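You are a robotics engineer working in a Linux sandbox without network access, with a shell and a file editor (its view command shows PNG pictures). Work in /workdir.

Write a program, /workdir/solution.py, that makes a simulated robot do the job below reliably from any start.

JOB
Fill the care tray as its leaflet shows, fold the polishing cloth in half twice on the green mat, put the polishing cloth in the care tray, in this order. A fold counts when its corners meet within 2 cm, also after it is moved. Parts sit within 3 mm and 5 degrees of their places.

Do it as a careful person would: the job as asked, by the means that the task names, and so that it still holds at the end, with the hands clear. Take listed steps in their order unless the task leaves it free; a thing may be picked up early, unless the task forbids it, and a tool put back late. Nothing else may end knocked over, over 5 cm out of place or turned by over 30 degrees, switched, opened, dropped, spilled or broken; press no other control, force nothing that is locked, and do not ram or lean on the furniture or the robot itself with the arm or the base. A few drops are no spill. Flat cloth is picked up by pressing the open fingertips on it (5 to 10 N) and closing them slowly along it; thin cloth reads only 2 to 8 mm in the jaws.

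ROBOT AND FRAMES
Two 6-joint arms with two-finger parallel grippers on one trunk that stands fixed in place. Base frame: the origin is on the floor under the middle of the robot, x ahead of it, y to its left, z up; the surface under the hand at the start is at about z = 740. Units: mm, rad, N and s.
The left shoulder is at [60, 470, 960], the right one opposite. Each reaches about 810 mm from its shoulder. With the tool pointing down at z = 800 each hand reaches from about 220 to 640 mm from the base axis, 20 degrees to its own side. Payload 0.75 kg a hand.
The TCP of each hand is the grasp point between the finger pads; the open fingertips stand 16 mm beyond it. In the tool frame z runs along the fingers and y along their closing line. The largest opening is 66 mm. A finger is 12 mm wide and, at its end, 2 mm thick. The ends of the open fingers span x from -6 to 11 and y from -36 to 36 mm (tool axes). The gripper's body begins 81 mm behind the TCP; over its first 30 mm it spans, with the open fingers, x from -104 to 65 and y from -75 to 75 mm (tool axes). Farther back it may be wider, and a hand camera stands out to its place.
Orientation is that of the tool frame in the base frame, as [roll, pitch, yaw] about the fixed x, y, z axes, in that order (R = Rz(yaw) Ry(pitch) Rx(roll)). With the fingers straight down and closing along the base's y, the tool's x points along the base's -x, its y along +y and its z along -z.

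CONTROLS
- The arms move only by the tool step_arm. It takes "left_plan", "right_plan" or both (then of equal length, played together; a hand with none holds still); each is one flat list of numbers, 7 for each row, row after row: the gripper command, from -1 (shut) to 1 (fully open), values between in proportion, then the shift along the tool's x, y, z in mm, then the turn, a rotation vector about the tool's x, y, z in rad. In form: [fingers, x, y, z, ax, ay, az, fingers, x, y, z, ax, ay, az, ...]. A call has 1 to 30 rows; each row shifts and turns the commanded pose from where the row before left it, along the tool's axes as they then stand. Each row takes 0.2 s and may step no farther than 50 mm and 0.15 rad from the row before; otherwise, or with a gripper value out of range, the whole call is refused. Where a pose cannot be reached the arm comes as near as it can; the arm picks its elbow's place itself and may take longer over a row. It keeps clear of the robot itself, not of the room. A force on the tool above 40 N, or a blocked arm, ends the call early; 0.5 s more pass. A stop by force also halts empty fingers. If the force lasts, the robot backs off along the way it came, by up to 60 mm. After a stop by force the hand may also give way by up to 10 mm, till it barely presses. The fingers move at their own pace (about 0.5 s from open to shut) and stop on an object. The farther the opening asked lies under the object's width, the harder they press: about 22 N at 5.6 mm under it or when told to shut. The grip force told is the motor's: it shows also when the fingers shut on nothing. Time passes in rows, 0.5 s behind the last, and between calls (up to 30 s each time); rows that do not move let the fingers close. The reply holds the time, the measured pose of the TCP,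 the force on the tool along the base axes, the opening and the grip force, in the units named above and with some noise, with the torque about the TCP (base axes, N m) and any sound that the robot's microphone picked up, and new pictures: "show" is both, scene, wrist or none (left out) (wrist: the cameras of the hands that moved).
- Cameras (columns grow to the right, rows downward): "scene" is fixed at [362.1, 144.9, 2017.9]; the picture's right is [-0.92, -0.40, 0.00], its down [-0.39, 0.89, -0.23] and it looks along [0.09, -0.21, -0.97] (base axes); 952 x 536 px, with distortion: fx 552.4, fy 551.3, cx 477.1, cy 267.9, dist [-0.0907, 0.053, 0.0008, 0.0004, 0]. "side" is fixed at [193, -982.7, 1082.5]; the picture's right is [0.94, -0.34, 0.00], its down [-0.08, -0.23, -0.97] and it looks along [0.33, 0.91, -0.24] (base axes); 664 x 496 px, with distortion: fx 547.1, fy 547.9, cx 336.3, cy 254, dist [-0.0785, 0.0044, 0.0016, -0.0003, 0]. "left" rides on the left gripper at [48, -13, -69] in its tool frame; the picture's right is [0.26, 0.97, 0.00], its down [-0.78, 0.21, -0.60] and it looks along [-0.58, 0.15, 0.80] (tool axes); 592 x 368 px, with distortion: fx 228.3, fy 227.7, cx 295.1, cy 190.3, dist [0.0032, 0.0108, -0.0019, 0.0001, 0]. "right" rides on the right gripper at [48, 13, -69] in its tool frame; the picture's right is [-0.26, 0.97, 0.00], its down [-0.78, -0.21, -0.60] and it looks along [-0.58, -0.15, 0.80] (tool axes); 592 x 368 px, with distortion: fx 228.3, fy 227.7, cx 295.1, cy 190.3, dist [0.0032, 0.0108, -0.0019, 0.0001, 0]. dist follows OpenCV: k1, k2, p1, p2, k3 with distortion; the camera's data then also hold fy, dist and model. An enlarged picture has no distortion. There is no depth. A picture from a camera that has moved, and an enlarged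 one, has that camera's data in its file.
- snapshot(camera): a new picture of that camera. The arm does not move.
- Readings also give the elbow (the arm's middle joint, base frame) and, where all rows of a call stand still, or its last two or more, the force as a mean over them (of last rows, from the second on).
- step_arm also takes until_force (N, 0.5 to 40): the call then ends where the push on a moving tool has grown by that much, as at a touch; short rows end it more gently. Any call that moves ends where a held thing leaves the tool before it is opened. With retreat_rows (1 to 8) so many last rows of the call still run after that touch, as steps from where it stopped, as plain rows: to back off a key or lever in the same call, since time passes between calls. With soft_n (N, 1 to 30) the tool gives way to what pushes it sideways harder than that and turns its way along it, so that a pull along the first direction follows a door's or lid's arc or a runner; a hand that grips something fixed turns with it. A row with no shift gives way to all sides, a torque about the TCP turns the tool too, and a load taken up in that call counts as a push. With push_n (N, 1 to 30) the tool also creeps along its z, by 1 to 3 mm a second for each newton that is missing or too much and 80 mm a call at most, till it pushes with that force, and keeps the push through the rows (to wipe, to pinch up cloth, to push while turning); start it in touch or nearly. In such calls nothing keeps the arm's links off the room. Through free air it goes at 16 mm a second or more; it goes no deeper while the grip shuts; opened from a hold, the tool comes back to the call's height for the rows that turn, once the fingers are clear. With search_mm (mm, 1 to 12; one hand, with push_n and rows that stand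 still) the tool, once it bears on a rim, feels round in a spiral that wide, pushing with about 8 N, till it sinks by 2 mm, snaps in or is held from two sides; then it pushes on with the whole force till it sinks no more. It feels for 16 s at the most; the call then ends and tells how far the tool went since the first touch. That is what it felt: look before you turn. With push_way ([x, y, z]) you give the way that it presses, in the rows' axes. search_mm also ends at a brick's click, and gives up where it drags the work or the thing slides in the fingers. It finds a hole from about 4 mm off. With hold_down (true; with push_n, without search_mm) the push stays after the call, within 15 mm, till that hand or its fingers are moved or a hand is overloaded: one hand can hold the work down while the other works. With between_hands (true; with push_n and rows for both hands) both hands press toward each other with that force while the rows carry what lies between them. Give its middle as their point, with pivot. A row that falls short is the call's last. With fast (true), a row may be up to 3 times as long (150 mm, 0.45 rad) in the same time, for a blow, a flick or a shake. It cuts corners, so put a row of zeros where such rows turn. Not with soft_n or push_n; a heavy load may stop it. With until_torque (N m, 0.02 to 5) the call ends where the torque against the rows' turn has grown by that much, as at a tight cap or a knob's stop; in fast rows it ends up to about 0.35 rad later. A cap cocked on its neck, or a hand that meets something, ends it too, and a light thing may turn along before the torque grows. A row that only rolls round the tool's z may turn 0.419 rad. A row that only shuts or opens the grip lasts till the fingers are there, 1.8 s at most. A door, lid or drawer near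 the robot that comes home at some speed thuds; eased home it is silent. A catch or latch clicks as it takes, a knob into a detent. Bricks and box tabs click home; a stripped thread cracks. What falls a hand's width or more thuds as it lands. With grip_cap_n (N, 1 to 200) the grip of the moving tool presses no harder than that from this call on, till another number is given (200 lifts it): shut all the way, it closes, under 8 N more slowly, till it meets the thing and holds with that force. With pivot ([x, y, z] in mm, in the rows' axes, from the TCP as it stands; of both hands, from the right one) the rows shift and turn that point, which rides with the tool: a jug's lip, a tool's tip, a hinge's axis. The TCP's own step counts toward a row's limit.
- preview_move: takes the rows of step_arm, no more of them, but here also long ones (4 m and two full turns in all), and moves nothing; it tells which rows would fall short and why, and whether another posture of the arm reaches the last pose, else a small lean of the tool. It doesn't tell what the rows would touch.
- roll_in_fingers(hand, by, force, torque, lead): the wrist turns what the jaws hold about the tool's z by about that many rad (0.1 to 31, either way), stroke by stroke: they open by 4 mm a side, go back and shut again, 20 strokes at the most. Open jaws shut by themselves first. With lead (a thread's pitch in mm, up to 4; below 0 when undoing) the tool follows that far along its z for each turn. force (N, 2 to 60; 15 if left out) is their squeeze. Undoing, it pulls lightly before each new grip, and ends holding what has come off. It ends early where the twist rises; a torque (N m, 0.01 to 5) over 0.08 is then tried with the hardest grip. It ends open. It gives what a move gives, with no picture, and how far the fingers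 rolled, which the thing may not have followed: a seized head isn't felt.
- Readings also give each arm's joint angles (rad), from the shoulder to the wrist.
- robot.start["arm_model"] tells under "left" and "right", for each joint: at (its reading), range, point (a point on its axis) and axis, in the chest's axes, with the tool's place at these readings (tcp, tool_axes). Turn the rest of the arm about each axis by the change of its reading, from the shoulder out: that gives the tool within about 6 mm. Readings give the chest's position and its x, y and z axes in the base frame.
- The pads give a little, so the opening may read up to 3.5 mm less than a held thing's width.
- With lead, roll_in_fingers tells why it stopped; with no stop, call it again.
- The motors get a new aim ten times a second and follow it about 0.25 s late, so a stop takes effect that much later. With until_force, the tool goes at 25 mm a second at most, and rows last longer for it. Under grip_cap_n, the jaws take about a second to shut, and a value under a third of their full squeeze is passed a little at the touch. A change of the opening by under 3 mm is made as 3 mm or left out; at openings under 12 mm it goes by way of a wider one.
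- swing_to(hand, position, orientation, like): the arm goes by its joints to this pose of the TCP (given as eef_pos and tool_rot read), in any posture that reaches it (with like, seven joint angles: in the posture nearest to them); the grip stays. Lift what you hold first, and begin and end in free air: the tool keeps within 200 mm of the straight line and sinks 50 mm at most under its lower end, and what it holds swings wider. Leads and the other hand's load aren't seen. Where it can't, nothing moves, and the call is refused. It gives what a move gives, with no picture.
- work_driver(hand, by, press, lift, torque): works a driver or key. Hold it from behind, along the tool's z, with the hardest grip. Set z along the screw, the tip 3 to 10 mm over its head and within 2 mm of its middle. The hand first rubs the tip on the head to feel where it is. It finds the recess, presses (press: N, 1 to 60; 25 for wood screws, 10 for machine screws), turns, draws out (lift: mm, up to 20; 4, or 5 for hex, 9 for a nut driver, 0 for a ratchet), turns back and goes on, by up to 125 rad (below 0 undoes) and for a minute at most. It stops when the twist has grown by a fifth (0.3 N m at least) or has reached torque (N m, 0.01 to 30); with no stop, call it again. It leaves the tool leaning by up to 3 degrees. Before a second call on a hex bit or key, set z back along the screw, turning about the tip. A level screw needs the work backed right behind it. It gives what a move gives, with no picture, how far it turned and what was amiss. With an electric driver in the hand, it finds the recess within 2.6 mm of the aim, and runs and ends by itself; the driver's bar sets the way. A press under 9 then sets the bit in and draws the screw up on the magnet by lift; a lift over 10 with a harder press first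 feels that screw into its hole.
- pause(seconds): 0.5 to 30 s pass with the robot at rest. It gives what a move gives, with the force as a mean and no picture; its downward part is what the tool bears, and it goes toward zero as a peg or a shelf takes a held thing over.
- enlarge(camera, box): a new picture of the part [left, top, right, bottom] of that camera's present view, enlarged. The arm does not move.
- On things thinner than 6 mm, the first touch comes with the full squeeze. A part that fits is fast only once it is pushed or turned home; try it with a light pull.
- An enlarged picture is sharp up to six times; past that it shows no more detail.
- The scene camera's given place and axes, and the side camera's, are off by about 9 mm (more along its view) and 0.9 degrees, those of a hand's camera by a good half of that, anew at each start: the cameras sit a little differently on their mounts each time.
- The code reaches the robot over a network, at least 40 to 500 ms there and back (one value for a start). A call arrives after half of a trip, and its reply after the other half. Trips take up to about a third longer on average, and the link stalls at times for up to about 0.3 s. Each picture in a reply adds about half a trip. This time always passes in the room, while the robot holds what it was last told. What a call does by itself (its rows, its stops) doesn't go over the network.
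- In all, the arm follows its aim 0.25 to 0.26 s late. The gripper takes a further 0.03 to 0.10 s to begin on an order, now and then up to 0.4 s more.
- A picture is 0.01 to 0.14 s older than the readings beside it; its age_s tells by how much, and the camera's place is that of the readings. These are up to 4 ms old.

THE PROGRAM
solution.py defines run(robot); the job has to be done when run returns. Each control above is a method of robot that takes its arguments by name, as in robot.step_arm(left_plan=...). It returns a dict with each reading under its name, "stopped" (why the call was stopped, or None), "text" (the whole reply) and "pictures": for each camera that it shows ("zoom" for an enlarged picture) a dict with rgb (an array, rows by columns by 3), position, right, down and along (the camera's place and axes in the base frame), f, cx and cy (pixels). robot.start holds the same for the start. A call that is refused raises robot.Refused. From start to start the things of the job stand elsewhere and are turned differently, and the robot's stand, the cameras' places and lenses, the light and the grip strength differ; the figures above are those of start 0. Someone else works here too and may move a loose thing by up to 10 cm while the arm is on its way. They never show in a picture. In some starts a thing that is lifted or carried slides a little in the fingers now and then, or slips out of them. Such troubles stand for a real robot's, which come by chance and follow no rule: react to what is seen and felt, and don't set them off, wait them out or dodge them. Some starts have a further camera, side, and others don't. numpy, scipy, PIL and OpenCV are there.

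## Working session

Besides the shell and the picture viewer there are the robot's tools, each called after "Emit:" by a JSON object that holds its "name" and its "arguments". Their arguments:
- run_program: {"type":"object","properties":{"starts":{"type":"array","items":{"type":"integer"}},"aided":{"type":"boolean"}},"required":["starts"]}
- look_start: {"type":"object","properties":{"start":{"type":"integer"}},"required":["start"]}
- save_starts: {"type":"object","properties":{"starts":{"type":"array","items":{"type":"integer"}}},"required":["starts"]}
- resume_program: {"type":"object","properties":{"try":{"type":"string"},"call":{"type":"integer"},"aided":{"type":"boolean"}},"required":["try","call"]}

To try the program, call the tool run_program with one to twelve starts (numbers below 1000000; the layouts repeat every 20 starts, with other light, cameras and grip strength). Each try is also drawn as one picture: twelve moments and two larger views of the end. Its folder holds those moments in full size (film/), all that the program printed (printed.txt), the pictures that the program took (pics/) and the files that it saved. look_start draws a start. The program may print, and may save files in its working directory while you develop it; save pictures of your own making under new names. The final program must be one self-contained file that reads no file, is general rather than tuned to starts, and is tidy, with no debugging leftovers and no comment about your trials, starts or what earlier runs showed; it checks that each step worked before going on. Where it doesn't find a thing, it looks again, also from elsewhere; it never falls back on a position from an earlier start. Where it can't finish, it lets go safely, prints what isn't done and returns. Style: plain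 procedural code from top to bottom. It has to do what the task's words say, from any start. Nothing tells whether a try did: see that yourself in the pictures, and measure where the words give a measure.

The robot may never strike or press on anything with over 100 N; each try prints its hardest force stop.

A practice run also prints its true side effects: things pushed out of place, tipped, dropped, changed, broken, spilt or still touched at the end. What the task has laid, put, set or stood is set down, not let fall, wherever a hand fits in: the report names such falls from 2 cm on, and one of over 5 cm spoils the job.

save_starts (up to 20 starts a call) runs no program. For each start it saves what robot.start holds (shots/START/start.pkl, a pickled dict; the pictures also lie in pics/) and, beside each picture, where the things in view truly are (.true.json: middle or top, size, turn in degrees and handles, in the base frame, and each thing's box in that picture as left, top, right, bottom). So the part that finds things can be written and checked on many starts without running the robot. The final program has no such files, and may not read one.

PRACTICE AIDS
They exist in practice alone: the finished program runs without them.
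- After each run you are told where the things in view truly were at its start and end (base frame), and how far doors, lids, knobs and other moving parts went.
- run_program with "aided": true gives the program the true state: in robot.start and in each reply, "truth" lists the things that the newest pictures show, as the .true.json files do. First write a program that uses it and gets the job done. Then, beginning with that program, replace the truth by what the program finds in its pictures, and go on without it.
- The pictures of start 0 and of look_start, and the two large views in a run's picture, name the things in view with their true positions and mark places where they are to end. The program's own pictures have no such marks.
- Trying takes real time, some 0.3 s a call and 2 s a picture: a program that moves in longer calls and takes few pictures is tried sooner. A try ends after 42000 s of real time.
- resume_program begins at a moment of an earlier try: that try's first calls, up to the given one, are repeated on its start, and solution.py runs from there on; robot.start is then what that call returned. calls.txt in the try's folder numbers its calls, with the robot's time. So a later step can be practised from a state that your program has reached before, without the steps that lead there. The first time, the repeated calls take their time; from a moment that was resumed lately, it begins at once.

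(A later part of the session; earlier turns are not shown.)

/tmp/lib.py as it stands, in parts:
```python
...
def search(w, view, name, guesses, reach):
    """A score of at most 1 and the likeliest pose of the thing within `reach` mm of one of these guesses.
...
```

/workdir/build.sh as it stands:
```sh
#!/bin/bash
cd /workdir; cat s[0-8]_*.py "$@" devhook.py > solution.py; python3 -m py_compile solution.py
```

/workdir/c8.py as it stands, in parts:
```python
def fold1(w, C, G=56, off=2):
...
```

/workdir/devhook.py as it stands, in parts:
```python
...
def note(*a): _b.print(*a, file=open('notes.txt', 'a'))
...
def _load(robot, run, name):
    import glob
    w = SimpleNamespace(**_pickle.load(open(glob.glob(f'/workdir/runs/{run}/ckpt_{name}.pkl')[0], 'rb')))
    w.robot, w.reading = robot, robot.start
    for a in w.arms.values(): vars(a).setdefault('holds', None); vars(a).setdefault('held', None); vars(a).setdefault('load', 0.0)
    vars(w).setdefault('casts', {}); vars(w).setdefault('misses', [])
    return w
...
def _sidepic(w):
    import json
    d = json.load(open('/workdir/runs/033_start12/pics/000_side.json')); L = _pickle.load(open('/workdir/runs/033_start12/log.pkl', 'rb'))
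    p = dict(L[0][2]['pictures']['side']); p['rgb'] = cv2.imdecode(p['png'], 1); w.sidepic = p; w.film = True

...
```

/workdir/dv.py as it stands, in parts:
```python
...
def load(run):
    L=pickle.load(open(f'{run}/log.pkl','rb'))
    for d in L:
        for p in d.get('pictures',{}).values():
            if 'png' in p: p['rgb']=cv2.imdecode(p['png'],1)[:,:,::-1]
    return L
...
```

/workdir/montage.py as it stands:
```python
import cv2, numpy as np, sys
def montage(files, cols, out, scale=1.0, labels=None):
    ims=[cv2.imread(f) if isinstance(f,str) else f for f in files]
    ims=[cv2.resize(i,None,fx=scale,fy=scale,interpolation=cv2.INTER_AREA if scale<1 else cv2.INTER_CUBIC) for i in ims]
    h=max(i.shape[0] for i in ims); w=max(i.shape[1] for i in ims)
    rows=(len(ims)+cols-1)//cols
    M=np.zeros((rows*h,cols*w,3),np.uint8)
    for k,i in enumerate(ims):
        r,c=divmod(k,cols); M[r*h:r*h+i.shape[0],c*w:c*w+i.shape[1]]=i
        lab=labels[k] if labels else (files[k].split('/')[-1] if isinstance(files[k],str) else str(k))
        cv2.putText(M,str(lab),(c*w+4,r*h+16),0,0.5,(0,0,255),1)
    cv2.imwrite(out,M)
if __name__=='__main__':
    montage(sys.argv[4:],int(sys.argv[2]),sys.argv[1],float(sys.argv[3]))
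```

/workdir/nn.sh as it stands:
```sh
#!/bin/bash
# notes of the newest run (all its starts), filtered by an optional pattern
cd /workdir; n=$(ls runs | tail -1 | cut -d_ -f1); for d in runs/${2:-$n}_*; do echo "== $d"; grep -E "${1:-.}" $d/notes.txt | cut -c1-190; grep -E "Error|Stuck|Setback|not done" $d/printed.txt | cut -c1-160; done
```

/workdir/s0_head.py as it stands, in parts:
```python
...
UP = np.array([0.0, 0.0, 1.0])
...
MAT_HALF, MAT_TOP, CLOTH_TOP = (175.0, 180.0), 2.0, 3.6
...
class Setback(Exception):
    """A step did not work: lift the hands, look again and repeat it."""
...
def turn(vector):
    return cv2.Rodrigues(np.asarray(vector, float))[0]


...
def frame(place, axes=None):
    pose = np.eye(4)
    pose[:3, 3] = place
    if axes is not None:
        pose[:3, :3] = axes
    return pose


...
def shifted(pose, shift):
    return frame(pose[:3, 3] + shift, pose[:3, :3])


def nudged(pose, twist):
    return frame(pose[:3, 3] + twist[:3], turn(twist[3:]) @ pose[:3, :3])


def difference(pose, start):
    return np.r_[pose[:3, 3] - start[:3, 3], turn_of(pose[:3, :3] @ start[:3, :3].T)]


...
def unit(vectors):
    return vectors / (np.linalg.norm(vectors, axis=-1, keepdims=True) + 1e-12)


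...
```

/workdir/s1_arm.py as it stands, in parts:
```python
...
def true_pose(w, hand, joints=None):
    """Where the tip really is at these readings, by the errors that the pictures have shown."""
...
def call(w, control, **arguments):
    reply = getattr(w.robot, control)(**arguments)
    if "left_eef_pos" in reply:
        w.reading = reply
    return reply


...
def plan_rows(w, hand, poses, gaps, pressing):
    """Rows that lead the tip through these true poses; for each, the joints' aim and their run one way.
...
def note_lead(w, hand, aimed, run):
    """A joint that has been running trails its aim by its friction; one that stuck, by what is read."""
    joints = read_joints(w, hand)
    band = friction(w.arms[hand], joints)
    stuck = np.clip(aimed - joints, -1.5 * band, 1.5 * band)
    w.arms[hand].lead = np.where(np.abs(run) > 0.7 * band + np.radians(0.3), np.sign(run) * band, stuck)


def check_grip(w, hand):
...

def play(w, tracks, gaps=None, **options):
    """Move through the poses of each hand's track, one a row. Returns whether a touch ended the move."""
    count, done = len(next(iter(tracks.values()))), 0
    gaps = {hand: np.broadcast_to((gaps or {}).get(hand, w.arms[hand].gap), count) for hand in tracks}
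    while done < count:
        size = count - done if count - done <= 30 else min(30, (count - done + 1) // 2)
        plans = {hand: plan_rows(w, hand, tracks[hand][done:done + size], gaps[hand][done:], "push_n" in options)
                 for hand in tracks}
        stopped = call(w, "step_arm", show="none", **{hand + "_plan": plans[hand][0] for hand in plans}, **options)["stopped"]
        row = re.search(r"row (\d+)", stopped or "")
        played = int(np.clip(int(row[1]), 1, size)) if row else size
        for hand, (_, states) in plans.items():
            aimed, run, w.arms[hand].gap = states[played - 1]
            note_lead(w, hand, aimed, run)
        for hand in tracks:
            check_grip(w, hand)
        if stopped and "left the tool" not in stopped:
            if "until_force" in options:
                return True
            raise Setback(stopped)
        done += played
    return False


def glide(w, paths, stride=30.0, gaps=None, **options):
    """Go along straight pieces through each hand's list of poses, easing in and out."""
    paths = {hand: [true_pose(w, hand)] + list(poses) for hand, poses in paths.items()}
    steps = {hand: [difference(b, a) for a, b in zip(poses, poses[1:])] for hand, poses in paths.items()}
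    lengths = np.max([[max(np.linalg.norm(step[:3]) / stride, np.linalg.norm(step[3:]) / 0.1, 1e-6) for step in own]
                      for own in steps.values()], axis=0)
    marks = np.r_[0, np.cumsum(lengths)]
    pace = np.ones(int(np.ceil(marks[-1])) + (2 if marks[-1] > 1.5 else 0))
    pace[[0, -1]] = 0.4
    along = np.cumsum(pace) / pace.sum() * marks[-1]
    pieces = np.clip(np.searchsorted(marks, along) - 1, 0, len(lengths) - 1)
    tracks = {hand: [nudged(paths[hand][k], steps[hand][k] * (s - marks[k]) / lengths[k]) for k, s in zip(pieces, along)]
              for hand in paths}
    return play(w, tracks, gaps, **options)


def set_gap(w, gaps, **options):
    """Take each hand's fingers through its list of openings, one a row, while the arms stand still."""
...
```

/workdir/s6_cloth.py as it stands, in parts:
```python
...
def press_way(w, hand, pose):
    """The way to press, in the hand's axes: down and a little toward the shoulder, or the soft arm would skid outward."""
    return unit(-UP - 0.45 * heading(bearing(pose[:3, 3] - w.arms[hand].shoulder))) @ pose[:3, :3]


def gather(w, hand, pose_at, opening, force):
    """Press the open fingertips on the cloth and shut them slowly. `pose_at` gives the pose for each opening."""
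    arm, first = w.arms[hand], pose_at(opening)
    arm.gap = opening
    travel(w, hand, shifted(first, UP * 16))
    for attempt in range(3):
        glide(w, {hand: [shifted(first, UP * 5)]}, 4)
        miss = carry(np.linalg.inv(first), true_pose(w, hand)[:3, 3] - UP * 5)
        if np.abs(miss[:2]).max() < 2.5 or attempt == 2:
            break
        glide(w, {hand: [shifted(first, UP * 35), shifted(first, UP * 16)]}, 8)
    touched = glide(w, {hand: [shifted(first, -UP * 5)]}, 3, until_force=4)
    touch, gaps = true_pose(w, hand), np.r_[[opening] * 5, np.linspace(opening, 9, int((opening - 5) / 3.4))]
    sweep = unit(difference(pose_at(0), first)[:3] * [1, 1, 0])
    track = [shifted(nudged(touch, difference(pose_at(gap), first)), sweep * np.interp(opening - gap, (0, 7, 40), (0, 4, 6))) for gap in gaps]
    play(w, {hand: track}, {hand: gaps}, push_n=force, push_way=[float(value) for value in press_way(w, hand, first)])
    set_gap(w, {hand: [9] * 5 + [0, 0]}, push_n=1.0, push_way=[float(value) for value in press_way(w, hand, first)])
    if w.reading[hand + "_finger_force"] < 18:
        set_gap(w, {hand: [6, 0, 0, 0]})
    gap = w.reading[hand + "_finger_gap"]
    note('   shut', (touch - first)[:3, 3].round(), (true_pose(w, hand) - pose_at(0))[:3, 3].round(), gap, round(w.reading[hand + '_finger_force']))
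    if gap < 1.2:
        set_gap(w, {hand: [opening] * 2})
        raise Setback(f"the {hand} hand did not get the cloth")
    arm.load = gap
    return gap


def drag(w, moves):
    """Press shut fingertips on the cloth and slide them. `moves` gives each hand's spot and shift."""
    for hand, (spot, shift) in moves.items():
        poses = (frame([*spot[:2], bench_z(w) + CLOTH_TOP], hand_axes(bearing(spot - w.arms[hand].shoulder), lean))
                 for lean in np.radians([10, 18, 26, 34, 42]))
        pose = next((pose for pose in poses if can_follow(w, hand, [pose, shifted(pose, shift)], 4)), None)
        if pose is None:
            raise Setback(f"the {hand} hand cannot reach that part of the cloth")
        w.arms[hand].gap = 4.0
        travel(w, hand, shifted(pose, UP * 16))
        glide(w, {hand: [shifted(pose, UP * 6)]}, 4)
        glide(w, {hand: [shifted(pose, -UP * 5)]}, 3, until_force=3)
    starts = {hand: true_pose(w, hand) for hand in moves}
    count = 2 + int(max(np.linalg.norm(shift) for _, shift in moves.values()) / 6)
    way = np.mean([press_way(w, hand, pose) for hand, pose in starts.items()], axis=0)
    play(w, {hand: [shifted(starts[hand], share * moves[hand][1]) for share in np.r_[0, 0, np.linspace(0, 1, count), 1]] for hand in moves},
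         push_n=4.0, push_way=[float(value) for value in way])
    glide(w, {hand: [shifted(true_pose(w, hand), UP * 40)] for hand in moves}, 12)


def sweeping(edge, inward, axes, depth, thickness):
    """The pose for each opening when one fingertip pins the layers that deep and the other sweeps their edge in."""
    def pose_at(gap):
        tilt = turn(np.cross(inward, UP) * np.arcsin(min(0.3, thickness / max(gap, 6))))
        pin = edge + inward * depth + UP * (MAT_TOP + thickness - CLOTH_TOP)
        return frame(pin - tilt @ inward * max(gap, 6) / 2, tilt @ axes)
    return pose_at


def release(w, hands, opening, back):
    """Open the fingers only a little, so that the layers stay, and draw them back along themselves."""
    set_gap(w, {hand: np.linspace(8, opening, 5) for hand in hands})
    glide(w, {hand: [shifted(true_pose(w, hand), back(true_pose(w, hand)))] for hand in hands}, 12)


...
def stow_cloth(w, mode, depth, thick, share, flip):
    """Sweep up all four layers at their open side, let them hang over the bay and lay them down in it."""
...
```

Emit:
{"name": "run_program", "arguments": {"starts": [12,1,10,15], "aided": true}}

```text
start 12: the program ran to its end; ended at 247 s after 108 calls; force stops 0; side effects: none; picture: runs/047_start12/film.png
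truly, at the start (base frame, mm): polish tin middle [421.0, 244.0, 758.0], turned 155.0 degrees; oil bottle middle [331.0, 229.0, 784.0], turned -67.0 degrees; wax brush middle [479.0, 377.0, 781.0], turned -111.0 degrees; beech touch up pen middle [500.0, 220.0, 792.0], turned -90.0 degrees; white touch up pen middle [500.0, 300.0, 792.0], turned -90.0 degrees; beech filler stick middle [665.0, 277.0, 770.0], turned -81.0 degrees; white filler stick middle [698.0, 192.0, 770.0], turned -148.0 degrees; polishing cloth middle [475.0, -19.0, 744.0], its own corners [[323.0, 108.0, 743.0], [340.0, -169.0, 743.0], [626.0, -137.0, 743.0], [611.0, 118.0, 743.0]], 94% lying open; green mat top [470.0, -15.0, 742.0], turned -90.0 degrees; care tray top [526.0, -320.0, 744.0], turned -90.0 degrees; care tray middle [470.0, -320.0, 755.0], turned -90.0 degrees; small drawer box middle [570.0, 580.0, 762.0], turned -90.0 degrees
truly, at the end (base frame, mm): polish tin middle [421.0, 244.0, 758.0], turned 155.0 degrees; oil bottle middle [331.0, 229.0, 784.0], turned -67.0 degrees; wax brush middle [479.0, 377.0, 781.0], turned -111.0 degrees; beech touch up pen middle [500.0, 220.0, 792.0], turned -90.0 degrees; white touch up pen middle [500.0, 300.0, 792.0], turned -90.0 degrees; beech filler stick middle [665.0, 277.0, 770.0], turned -81.0 degrees; white filler stick middle [698.0, 192.0, 770.0], turned -148.0 degrees; polishing cloth middle [533.0, -335.0, 758.0], its own corners [[596.0, -259.0, 745.0], [627.0, -333.0, 746.0], [586.0, -278.0, 749.0], [594.0, -260.0, 747.0]], 21% lying open; green mat top [470.0, -15.0, 742.0], turned -90.0 degrees; care tray top [526.0, -320.0, 744.0], turned -90.0 degrees; riser side middle [365.0, -630.0, 780.0], turned 90.0 degrees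; riser divider middle [435.0, -630.0, 780.0], turned 90.0 degrees; riser side middle [505.0, -630.0, 780.0], turned 90.0 degrees; care tray middle [470.0, -320.0, 755.0], turned -90.0 degrees; small drawer box middle [570.0, 580.0, 762.0], turned -90.0 degrees
cpu 6.3

start 1: the program ran to its end; ended at 157 s after 75 calls; force stops 0; side effects: none; picture: runs/047_start1/film.png
truly, at the start (base frame, mm): polish tin middle [390.0, 226.0, 758.0], turned -56.0 degrees; oil bottle middle [627.0, 172.0, 784.0], turned 140.0 degrees; wax brush middle [643.0, 236.0, 781.0], turned -105.0 degrees; beech touch up pen middle [500.0, 170.0, 792.0], turned -90.0 degrees; white touch up pen middle [500.0, 250.0, 792.0], turned -90.0 degrees; beech filler stick middle [301.0, 187.0, 770.0], turned 121.0 degrees; white filler stick middle [412.0, 150.0, 770.0], turned -106.0 degrees; polishing cloth middle [482.0, -29.0, 744.0], its own corners [[330.0, 98.0, 743.0], [348.0, -179.0, 743.0], [633.0, -147.0, 743.0], [618.0, 108.0, 743.0]], 94% lying open; green mat top [470.0, -65.0, 742.0], turned -90.0 degrees; care tray top [526.0, -370.0, 744.0], turned -90.0 degrees; small drawer box middle [570.0, 530.0, 762.0], turned -90.0 degrees
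truly, at the end (base frame, mm): polish tin middle [390.0, 226.0, 758.0], turned -56.0 degrees; oil bottle middle [627.0, 172.0, 784.0], turned 140.0 degrees; wax brush middle [643.0, 236.0, 781.0], turned -105.0 degrees; beech touch up pen middle [500.0, 170.0, 792.0], turned -90.0 degrees; white touch up pen middle [500.0, 250.0, 792.0], turned -90.0 degrees; beech filler stick middle [301.0, 187.0, 770.0], turned 121.0 degrees; white filler stick middle [412.0, 150.0, 770.0], turned -106.0 degrees; polishing cloth middle [386.0, -46.0, 743.0], its own corners [[450.0, 100.0, 743.0], [456.0, -189.0, 743.0], [457.0, -186.0, 745.0], [450.0, 101.0, 745.0]], 52% lying open; green mat top [470.0, -65.0, 742.0], turned -90.0 degrees; care tray top [526.0, -370.0, 744.0], turned -90.0 degrees; care tray middle [470.0, -370.0, 755.0], turned -90.0 degrees
Traceback (most recent call last):
  File "solution.py", line 1682, in run
    try: _run(lg)
         ~~~~^^^^
  File "solution.py", line 1654, in run
    fold_second(w); _save(w, 'fold2')
    ~~~~~~~~~~~^^^
  File "solution.py", line 1596, in fold_second
    raise Stuck("the folded cloth is out of reach")
<run_path>.Stuck: the folded cloth is out of reach
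cpu 4.7

start 10: the program ran to its end; ended at 226 s after 102 calls; force stops 0; side effects: none; picture: runs/047_start10/film.png
truly, at the start (base frame, mm): polish tin middle [328.0, 380.0, 758.0], turned -175.0 degrees; oil bottle middle [584.0, 407.0, 784.0], turned 143.0 degrees; wax brush middle [694.0, 265.0, 781.0], turned 14.0 degrees; beech touch up pen middle [500.0, 270.0, 792.0], turned -90.0 degrees; white touch up pen middle [500.0, 350.0, 792.0], turned -90.0 degrees; beech filler stick middle [383.0, 291.0, 770.0], turned -90.0 degrees; white filler stick middle [324.0, 458.0, 770.0], turned 32.0 degrees; polishing cloth middle [482.0, 60.0, 744.0], its own corners [[338.0, 196.0, 743.0], [339.0, -82.0, 743.0], [625.0, -67.0, 743.0], [626.0, 188.0, 743.0]], 95% lying open; green mat top [470.0, 35.0, 742.0], turned -90.0 degrees; care tray top [526.0, -270.0, 744.0], turned -90.0 degrees; care tray middle [470.0, -270.0, 755.0], turned -90.0 degrees
truly, at the end (base frame, mm): polish tin middle [328.0, 380.0, 758.0], turned -175.0 degrees; oil bottle middle [584.0, 407.0, 784.0], turned 143.0 degrees; wax brush middle [694.0, 265.0, 781.0], turned 14.0 degrees; beech touch up pen middle [500.0, 270.0, 792.0], turned -90.0 degrees; white touch up pen middle [500.0, 350.0, 792.0], turned -90.0 degrees; beech filler stick middle [383.0, 291.0, 770.0], turned -90.0 degrees; white filler stick middle [324.0, 458.0, 770.0], turned 32.0 degrees; polishing cloth middle [507.0, -296.0, 760.0], its own corners [[480.0, -203.0, 745.0], [552.0, -272.0, 746.0], [486.0, -226.0, 750.0], [455.0, -212.0, 745.0]], 17% lying open; green mat top [470.0, 35.0, 742.0], turned -90.0 degrees; care tray top [526.0, -270.0, 744.0], turned -90.0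 degrees; riser side middle [365.0, -580.0, 780.0], turned 90.0 degrees; riser divider middle [435.0, -580.0, 780.0], turned 90.0 degrees; riser side middle [505.0, -580.0, 780.0], turned 90.0 degrees; small drawer box middle [570.0, 630.0, 762.0], turned -90.0 degrees; care tray middle [470.0, -270.0, 755.0], turned -90.0 degrees
cpu 6.2

start 15: the program ran to its end; ended at 198 s after 88 calls; force stops 0; side effects: none; picture: runs/047_start15/film.png
truly, at the start (base frame, mm): polish tin middle [390.0, 294.0, 758.0], turned 108.0 degrees; oil bottle middle [647.0, 421.0, 784.0], turned -108.0 degrees; wax brush middle [400.0, 411.0, 781.0], turned 1.0 degrees; beech touch up pen middle [550.0, 270.0, 792.0], turned -90.0 degrees; white touch up pen middle [550.0, 350.0, 792.0], turned -90.0 degrees; beech filler stick middle [559.0, 443.0, 770.0], turned -35.0 degrees; white filler stick middle [465.0, 431.0, 770.0], turned -3.0 degrees; polishing cloth middle [518.0, 74.0, 744.0], its own corners [[364.0, 198.0, 743.0], [387.0, -79.0, 743.0], [671.0, -41.0, 743.0], [651.0, 214.0, 743.0]], 94% lying open; green mat top [520.0, 35.0, 742.0], turned -90.0 degrees; care tray top [576.0, -270.0, 744.0], turned -90.0 degrees; care tray middle [520.0, -270.0, 755.0], turned -90.0 degrees
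truly, at the end (base frame, mm): polish tin middle [481.0, 294.0, 758.0], turned 110.0 degrees; oil bottle middle [647.0, 421.0, 784.0], turned -108.0 degrees; wax brush middle [400.0, 411.0, 781.0], turned 1.0 degrees; beech touch up pen middle [550.0, 270.0, 792.0], turned -90.0 degrees; white touch up pen middle [550.0, 350.0, 792.0], turned -90.0 degrees; beech filler stick middle [559.0, 443.0, 770.0], turned -35.0 degrees; white filler stick middle [465.0, 431.0, 770.0], turned -3.0 degrees; polishing cloth middle [444.0, -1.0, 748.0], its own corners [[540.0, 65.0, 744.0], [503.0, -89.0, 743.0], [502.0, -88.0, 745.0], [496.0, -89.0, 752.0]], 33% lying open; green mat top [520.0, 35.0, 742.0], turned -90.0 degrees; care tray top [576.0, -270.0, 744.0], turned -90.0 degrees; riser side middle [415.0, -580.0, 780.0], turned 90.0 degrees; riser divider middle [485.0, -580.0, 780.0], turned 90.0 degrees; riser side middle [555.0, -580.0, 780.0], turned 90.0 degrees; small drawer box middle [620.0, 630.0, 762.0], turned -90.0 degrees
Traceback (most recent call last):
  File "solution.py", line 1682, in run
    try: _run(lg)
         ~~~~^^^^
  File "solution.py", line 1655, in run
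    stow_cloth(w, *TRIALS[_start_no() % len(TRIALS)])
    ~~~~~~~~~~^^^^^^^^^^^^^^^^^^^^^^^^^^^^^^^^^^^^^^^
  File "solution.py", line 1635, in stow_cloth
    raise Stuck("the folded cloth is out of reach")
<run_path>.Stuck: the folded cloth is out of reach
cpu 5.5
```

```bash
cd /workdir && ./nn.sh "shut|fail|HANG|FOLD|fold [12]|BAY|carry|over|laid|now"
```

```text
== runs/047_start1
fold 1: shift 20 leans [20, 20, 16, 12] half 127.6
   shut [ 1. -1.  2.] [-1. -2.  2.] 2.3 18
   shut [2. 0. 2.] [-3.  0.  3.] 2.0 32
   HANG near, far [133, 131, 133, 132]
FOLD1 gaps 2 4 [0, -1, -2] [-1, -3, -2] top 747.0
    raise Stuck("the folded cloth is out of reach")
<run_path>.Stuck: the folded cloth is out of reach
== runs/047_start10
fold 1: shift 20 leans [16, 12, 20, 20] half 126.6
   shut [ 3. -1.  2.] [ 0. -2.  2.] 2.1 32
   shut [2. 2. 4.] [3. 4. 3.] 2.1 21
   HANG near, far [133, 131, 135, 133]
FOLD1 gaps 2 2 [-2, 1, -1] [0, -1, -2] top 747.0
fold 2: left lean -0.0
   !! 77 stopped in row 14 (left hand): the held thing left the tool; the commanded pose is now the measured one
   shut [-2.  1.  1.] [ 4.  4. -0.] 2.5 24
   laid [-0.05 -0.38  0.19] 2.3
FOLD2 worst 31 from FR: NR [-1, -9, -1] NL [-25, -7, 2] FL [-12, -29, 0] top 770.0
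carry: far 36 8 0.3 True lean 0.0
   !! 92 stopped in row 16 (right hand): the held thing left the tool; the commanded pose is now the measured one
   !! 93 stopped in row 1 (right hand): the held thing left the tool; the commanded pose is now the measured one
   shut [ 0. -0.  2.] [ 3. -3.  3.] 3.9 22
   over 2.8
BAY worst 114 from FR: NR [66, -47, -4] NL [-6, 23, -5] FL [-31, 14, -5] top 792.0
== runs/047_start12
fold 1: shift 20 leans [16, 16, 16, 16] half 126.8
   !! 56 stopped in row 14 (left hand): the held thing left the tool; the commanded pose is now the measured one
   shut [ 4. -1.  3.] [ 1. -6.  3.] 2.9 3
   shut [1. 0. 3.] [-0.  1.  3.] 2.2 23
   HANG near, far [135, 134, 135, 133]
FOLD1 gaps 2 3 [0, -1, -2] [-1, -3, -1] top 747.0
fold 2: left lean -0.0
   shut [ 1. -0.  0.] [ 4. -3. -0.] 5.0 22
   laid [-0.1   1.2  -0.34] 2.5
   now worst 23 from FR: NR [-1, -3, -1] NL [-2, 7, 17] FL [-5, 0, 21] top 770.0
FOLD2 worst 9 from FR: NR [-1, -3, -1] NL [0, 4, 4] FL [-2, -5, 2] top 758.0
carry: side 36 8 0.3 True lean 0.0
   !! 96 stopped in row 4 (right hand): the held thing left the tool; the commanded pose is now the measured one
   shut [ 1. -1.  2.] [ 8. -1. -0.] 3.2 23
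   now worst 19 from FR: NR [-3, -3, -2] NL [6, 4, 13] FL [2, -3, 9] top 766.0
   now worst 186 from FR: NR [18, -39, -157] NL [5, 6, 23] FL [3, -1, 21] top 929.0
   over 2.9
   now worst 79 from FR: NR [43, -45, -19] NL [10, 25, -4] FL [6, 5, 8] top 790.0
BAY worst 80 from FR: NR [41, -55, -3] NL [10, 19, -4] FL [8, 18, -2] top 790.0
== runs/047_start15
fold 1: shift 20 leans [16, 12, 24, 20] half 126.5
   !! 56 stopped in row 12 (left hand): the held thing left the tool; the commanded pose is now the measured one
   shut [ 1. -2.  3.] [ 2. -2.  2.] 2.0 31
   shut [ 1. -1.  3.] [-2. -1.  3.] 2.0 33
   HANG near, far [133, 131, 134, 132]
FOLD1 gaps 2 2 [-1, -1, -2] [1, -1, -2] top 751.0
fold 2: left lean 0.0
   shut [ 2. -0.  1.] [ 3. -2. -1.] 3.0 33
   laid [-0.06  0.45 -1.58] 1.8
FOLD2 worst 160 from FR: NR [1, -1, -2] NL [38, 153, -1] FL [-6, -1, 7] top 781.0
    raise Stuck("the folded cloth is out of reach")
<run_path>.Stuck: the folded cloth is out of reach
```

```bash
cd /workdir
grep checkpoint runs/047_start*/notes.txt | grep fold; python3 - <<'E'
import pickle,cv2
from montage import montage
L=pickle.load(open('runs/047_start12/log.pkl','rb'))
P=[(kw['camera'],cv2.imdecode(list(r['pictures'].values())[0]['png'],1)) for n,kw,r in L if n=='enlarge']
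ims=[im for c,im in P if c=='side'][:3]
L=pickle.load(open('runs/047_start12/log.pkl','rb'))
Z=[cv2.imdecode(r['pictures']['zoom']['png'],1) for n,kw,r in L if n=='enlarge' and kw['camera']=='scene']
montage(ims+[Z[-3][:496,150:814]],2,'v/a.png')
E
```

```text
runs/047_start1/notes.txt:checkpoint fold1 after call 71
runs/047_start10/notes.txt:checkpoint fold1 after call 69
runs/047_start10/notes.txt:checkpoint fold2 after call 83
runs/047_start12/notes.txt:checkpoint fold1 after call 72
runs/047_start12/notes.txt:checkpoint fold2 after call 87
runs/047_start15/notes.txt:checkpoint fold1 after call 70
runs/047_start15/notes.txt:checkpoint fold2 after call 84
```

View /workdir/v/a.png

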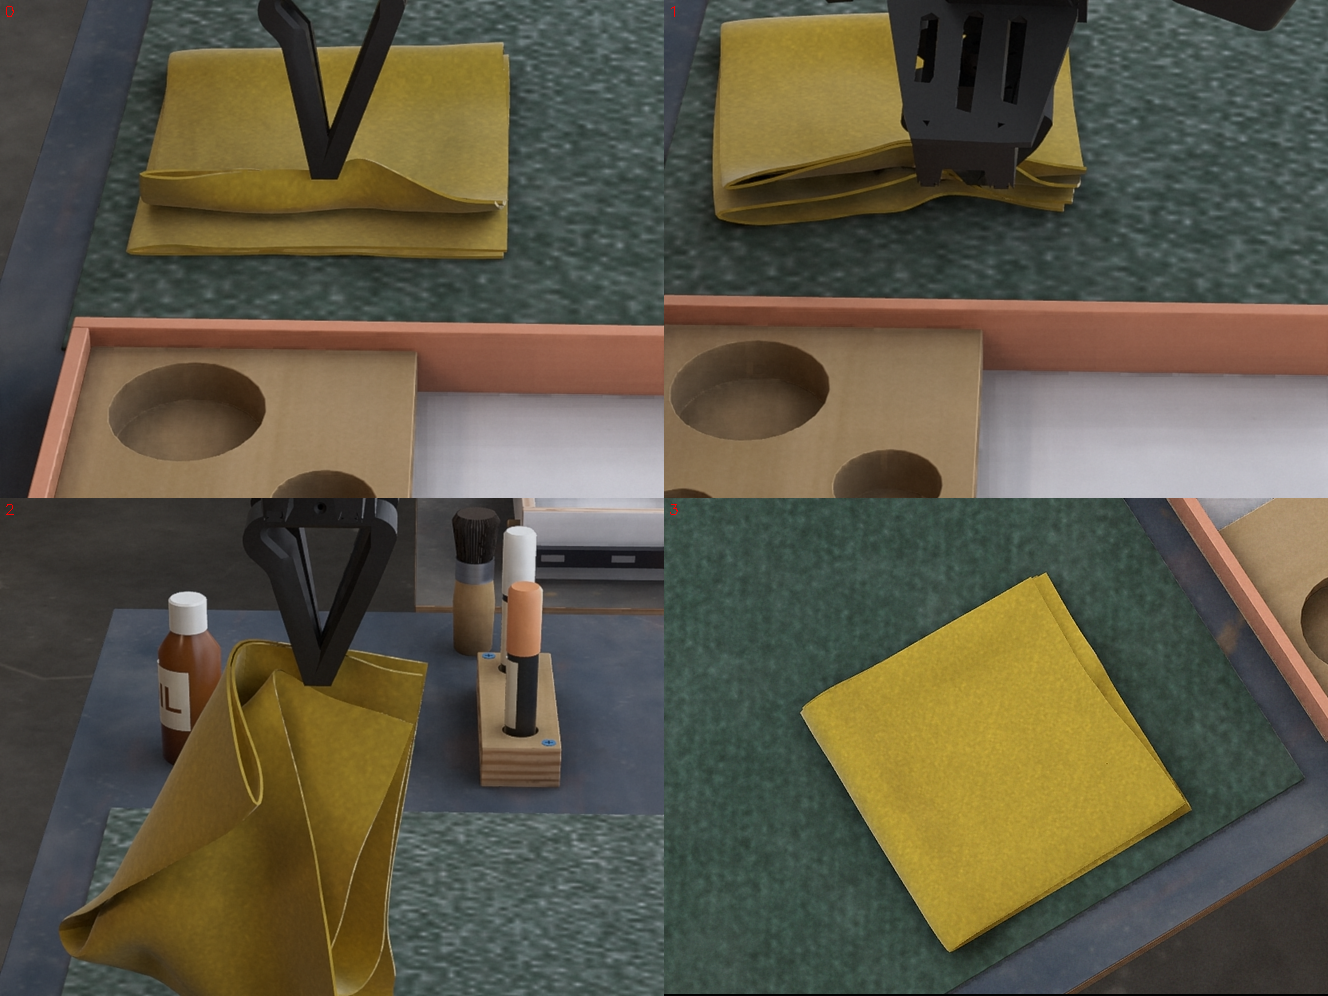

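```bash
cd /workdir
python3 - <<'E'
s=open('s1_arm.py').read()
a=s.index("def play(w"); b=s.index("def glide(w")
s=s[:a]+'''def play(w, tracks, gaps=None, **options):
    """Move through the poses of each hand's track, one a row. Returns whether a touch ended the move.

    A call that presses begins with a few still rows, in which the push builds up."""
    count, done, pressing = len(next(iter(tracks.values()))), 0, "push_n" in options
    gaps = {hand: np.broadcast_to((gaps or {}).get(hand, w.arms[hand].gap), count) for hand in tracks}
    while done < count:
        size = count - done if count - done <= 30 else min(30, (count - done + 1) // 2)
        rows = ([done] * 4 * pressing + list(range(done, done + size)))[:30]
        plans = {hand: plan_rows(w, hand, [tracks[hand][k] for k in rows], gaps[hand][rows], pressing) for hand in tracks}
        stopped = call(w, "step_arm", show="none", **{hand + "_plan": plans[hand][0] for hand in plans}, **options)["stopped"]
        row = re.search(r"row (\\d+)", stopped or "")
        last = int(np.clip(int(row[1]) if row else len(rows), 1, len(rows))) - 1
        for hand, (_, states) in plans.items():
            aimed, run, w.arms[hand].gap = states[last]
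            note_lead(w, hand, aimed, run)
        for hand in tracks:
            check_grip(w, hand)
        if stopped and "left the tool" not in stopped:
            if "until_force" in options:
                return True
            raise Setback(stopped)
        done = rows[last] + 1
    return False


'''+s[b:]
open('s1_arm.py','w').write(s)
s=open('s6_cloth.py').read()
a=s.index("    touched = glide(w, {hand: [shifted(first, -UP * 5)]}"); b=s.index("    gap = w.reading[hand + \"_finger_gap\"]\n    note('   shut'")
s=s[:a]+'''    glide(w, {hand: [shifted(first, -UP * 5)]}, 3, until_force=4)
    touch, gaps = true_pose(w, hand), np.linspace(opening, 9, int((opening - 5) / 3.4))
    sweep, way = unit(difference(pose_at(0), first)[:3] * [1, 1, 0]), [float(value) for value in press_way(w, hand, first)]
    track = [shifted(nudged(touch, difference(pose_at(gap), first)), sweep * np.interp(opening - gap, (0, 7, 40), (0, getattr(w, 'over', 3), getattr(w, 'over', 3)))) for gap in gaps]
    play(w, {hand: track}, {hand: gaps}, push_n=force, push_way=way)
    for series in ([9] * 4 + [0, 0], [6, 0, 0], [6, 0, 0]):
        set_gap(w, {hand: series}, push_n=1.0, push_way=way)
        if w.reading[hand + "_finger_force"] > 17:
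            break
'''+s[b:]
a=s.index("def sweeping(edge"); b=s.index("def release(")
s=s[:a]+'''def sweeping(edge, inward, axes, depth, thickness):
    """The pose for each opening when one fingertip pins the layers that deep and the other sweeps their edge in.

    The hand tilts more and more, so that the sweeping tip stays on the mat."""
    def pose_at(gap):
        gap = max(gap, 6 + 1.2 * thickness)
        tilt = turn(np.cross(inward, UP) * np.arcsin(thickness / gap))
        pin = edge + inward * depth + UP * (MAT_TOP + thickness - CLOTH_TOP)
        return frame(pin - tilt @ inward * gap / 2, tilt @ axes)
    return pose_at


'''+s[b:]
s=s.replace("np.r_[0, 0, np.linspace(0, 1, count), 1]","np.r_[np.linspace(0, 1, count), 1]")
open('s6_cloth.py','w').write(s)
E
cat > q3.py <<'E'
def run(robot):
    w = _load(robot, '047_start12', 'fold2'); _sidepic(w)
    stow_cloth(w, 'near', 36, 8, 0.5, True)
E
cat > sv.sh <<'E'
#!/bin/bash
# side zooms + last scene zoom of the newest run, small
cd /workdir; d=$(ls -d runs/* | tail -1); python3 - "${1:-$d}" <<'PY'
import sys,pickle,cv2
from montage import montage
L=pickle.load(open(sys.argv[1]+'/log.pkl','rb'))
P=[(kw['camera'],cv2.imdecode(list(r['pictures'].values())[0]['png'],1)) for n,kw,r in L if n=='enlarge']
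ims=[im for c,im in P[:-1] if c!='scene'][-5:]+[P[-1][1][:,120:-120]]
montage([cv2.resize(im,None,fx=300/im.shape[0],fy=300/im.shape[0],interpolation=cv2.INTER_AREA) for im in ims],4 if len(ims)<5 else 3,'v/a.png')
PY
E
chmod +x sv.sh; ./build.sh q3.py
```

```text
(no output)
```

Emit:
{"name": "resume_program", "arguments": {"try": "047_start12", "call": 87, "aided": true}}

```text
start 12: the program ran to its end; ended at 254 s after 22 calls; force stops 0; side effects: none; picture: runs/048_start12/film.png
truly, at the start (base frame, mm): polish tin middle [421.0, 244.0, 758.0], turned 155.0 degrees; oil bottle middle [331.0, 229.0, 784.0], turned -67.0 degrees; wax brush middle [479.0, 377.0, 781.0], turned -111.0 degrees; beech touch up pen middle [500.0, 220.0, 792.0], turned -90.0 degrees; white touch up pen middle [500.0, 300.0, 792.0], turned -90.0 degrees; beech filler stick middle [665.0, 277.0, 770.0], turned -81.0 degrees; white filler stick middle [698.0, 192.0, 770.0], turned -148.0 degrees; polishing cloth middle [475.0, -19.0, 744.0], its own corners [[323.0, 108.0, 743.0], [340.0, -169.0, 743.0], [626.0, -137.0, 743.0], [611.0, 118.0, 743.0]], 94% lying open; green mat top [470.0, -15.0, 742.0], turned -90.0 degrees; care tray top [526.0, -320.0, 744.0], turned -90.0 degrees; care tray middle [470.0, -320.0, 755.0], turned -90.0 degrees; small drawer box middle [570.0, 580.0, 762.0], turned -90.0 degrees
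truly, at the end (base frame, mm): polish tin middle [421.0, 244.0, 758.0], turned 155.0 degrees; oil bottle middle [331.0, 229.0, 784.0], turned -67.0 degrees; wax brush middle [479.0, 377.0, 781.0], turned -111.0 degrees; beech touch up pen middle [500.0, 220.0, 792.0], turned -90.0 degrees; white touch up pen middle [500.0, 300.0, 792.0], turned -90.0 degrees; beech filler stick middle [665.0, 277.0, 770.0], turned -81.0 degrees; white filler stick middle [698.0, 192.0, 770.0], turned -148.0 degrees; polishing cloth middle [526.0, -309.0, 752.0], its own corners [[461.0, -272.0, 745.0], [477.0, -246.0, 745.0], [459.0, -238.0, 754.0], [467.0, -261.0, 745.0]], 25% lying open; green mat top [470.0, -15.0, 742.0], turned -90.0 degrees; care tray top [526.0, -320.0, 744.0], turned -90.0 degrees; riser side middle [365.0, -630.0, 780.0], turned 90.0 degrees; riser divider middle [435.0, -630.0, 780.0], turned 90.0 degrees; riser side middle [505.0, -630.0, 780.0], turned 90.0 degrees; care tray middle [470.0, -320.0, 755.0], turned -90.0 degrees; small drawer box middle [570.0, 580.0, 762.0], turned -90.0 degrees
cpu 1.7
```

```bash
cd /workdir && ./nn.sh "shut|fail|HANG|FOLD|fold [12]|BAY|carry|over|laid|now|film|!!"; ./sv.sh
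```

```text
== runs/048_start12
FOLD2 worst 9 from FR: NR [-1, -3, -1] NL [0, 4, 4] FL [-2, -5, 2] top 758.0
carry: near 36 8 0.5 True lean 0.0
   shut [ 0. -0.  3.] [2. 1. 2.] 6.5 14
   film r: p[345.2 -70.6 747.6] F[-0.3  0.3  3.9] gap 6.5 13.7
   now worst 8 from FR: NR [2, -2, -2] NL [-1, 3, 4] FL [-1, -4, 2] top 761.0
   film r: p[384.4 -72.4 916.8] F[ 0.1  0.4 -1.9] gap 6.1 13.7
   now worst 49 from FR: NR [-4, 11, -27] NL [17, -7, 14] FL [4, -3, 4] top 933.0
   over 4.7
   film r: p[ 526.1 -363.   757.7] F[ 0.4 -0.2  1.6] gap 4.7 23.5
   now worst 36 from FR: NR [19, -9, -9] NL [3, -35, -9] FL [9, -23, -9] top 795.0
BAY worst 35 from FR: NR [18, -8, -9] NL [2, -34, -9] FL [8, -23, -9] top 779.0
```

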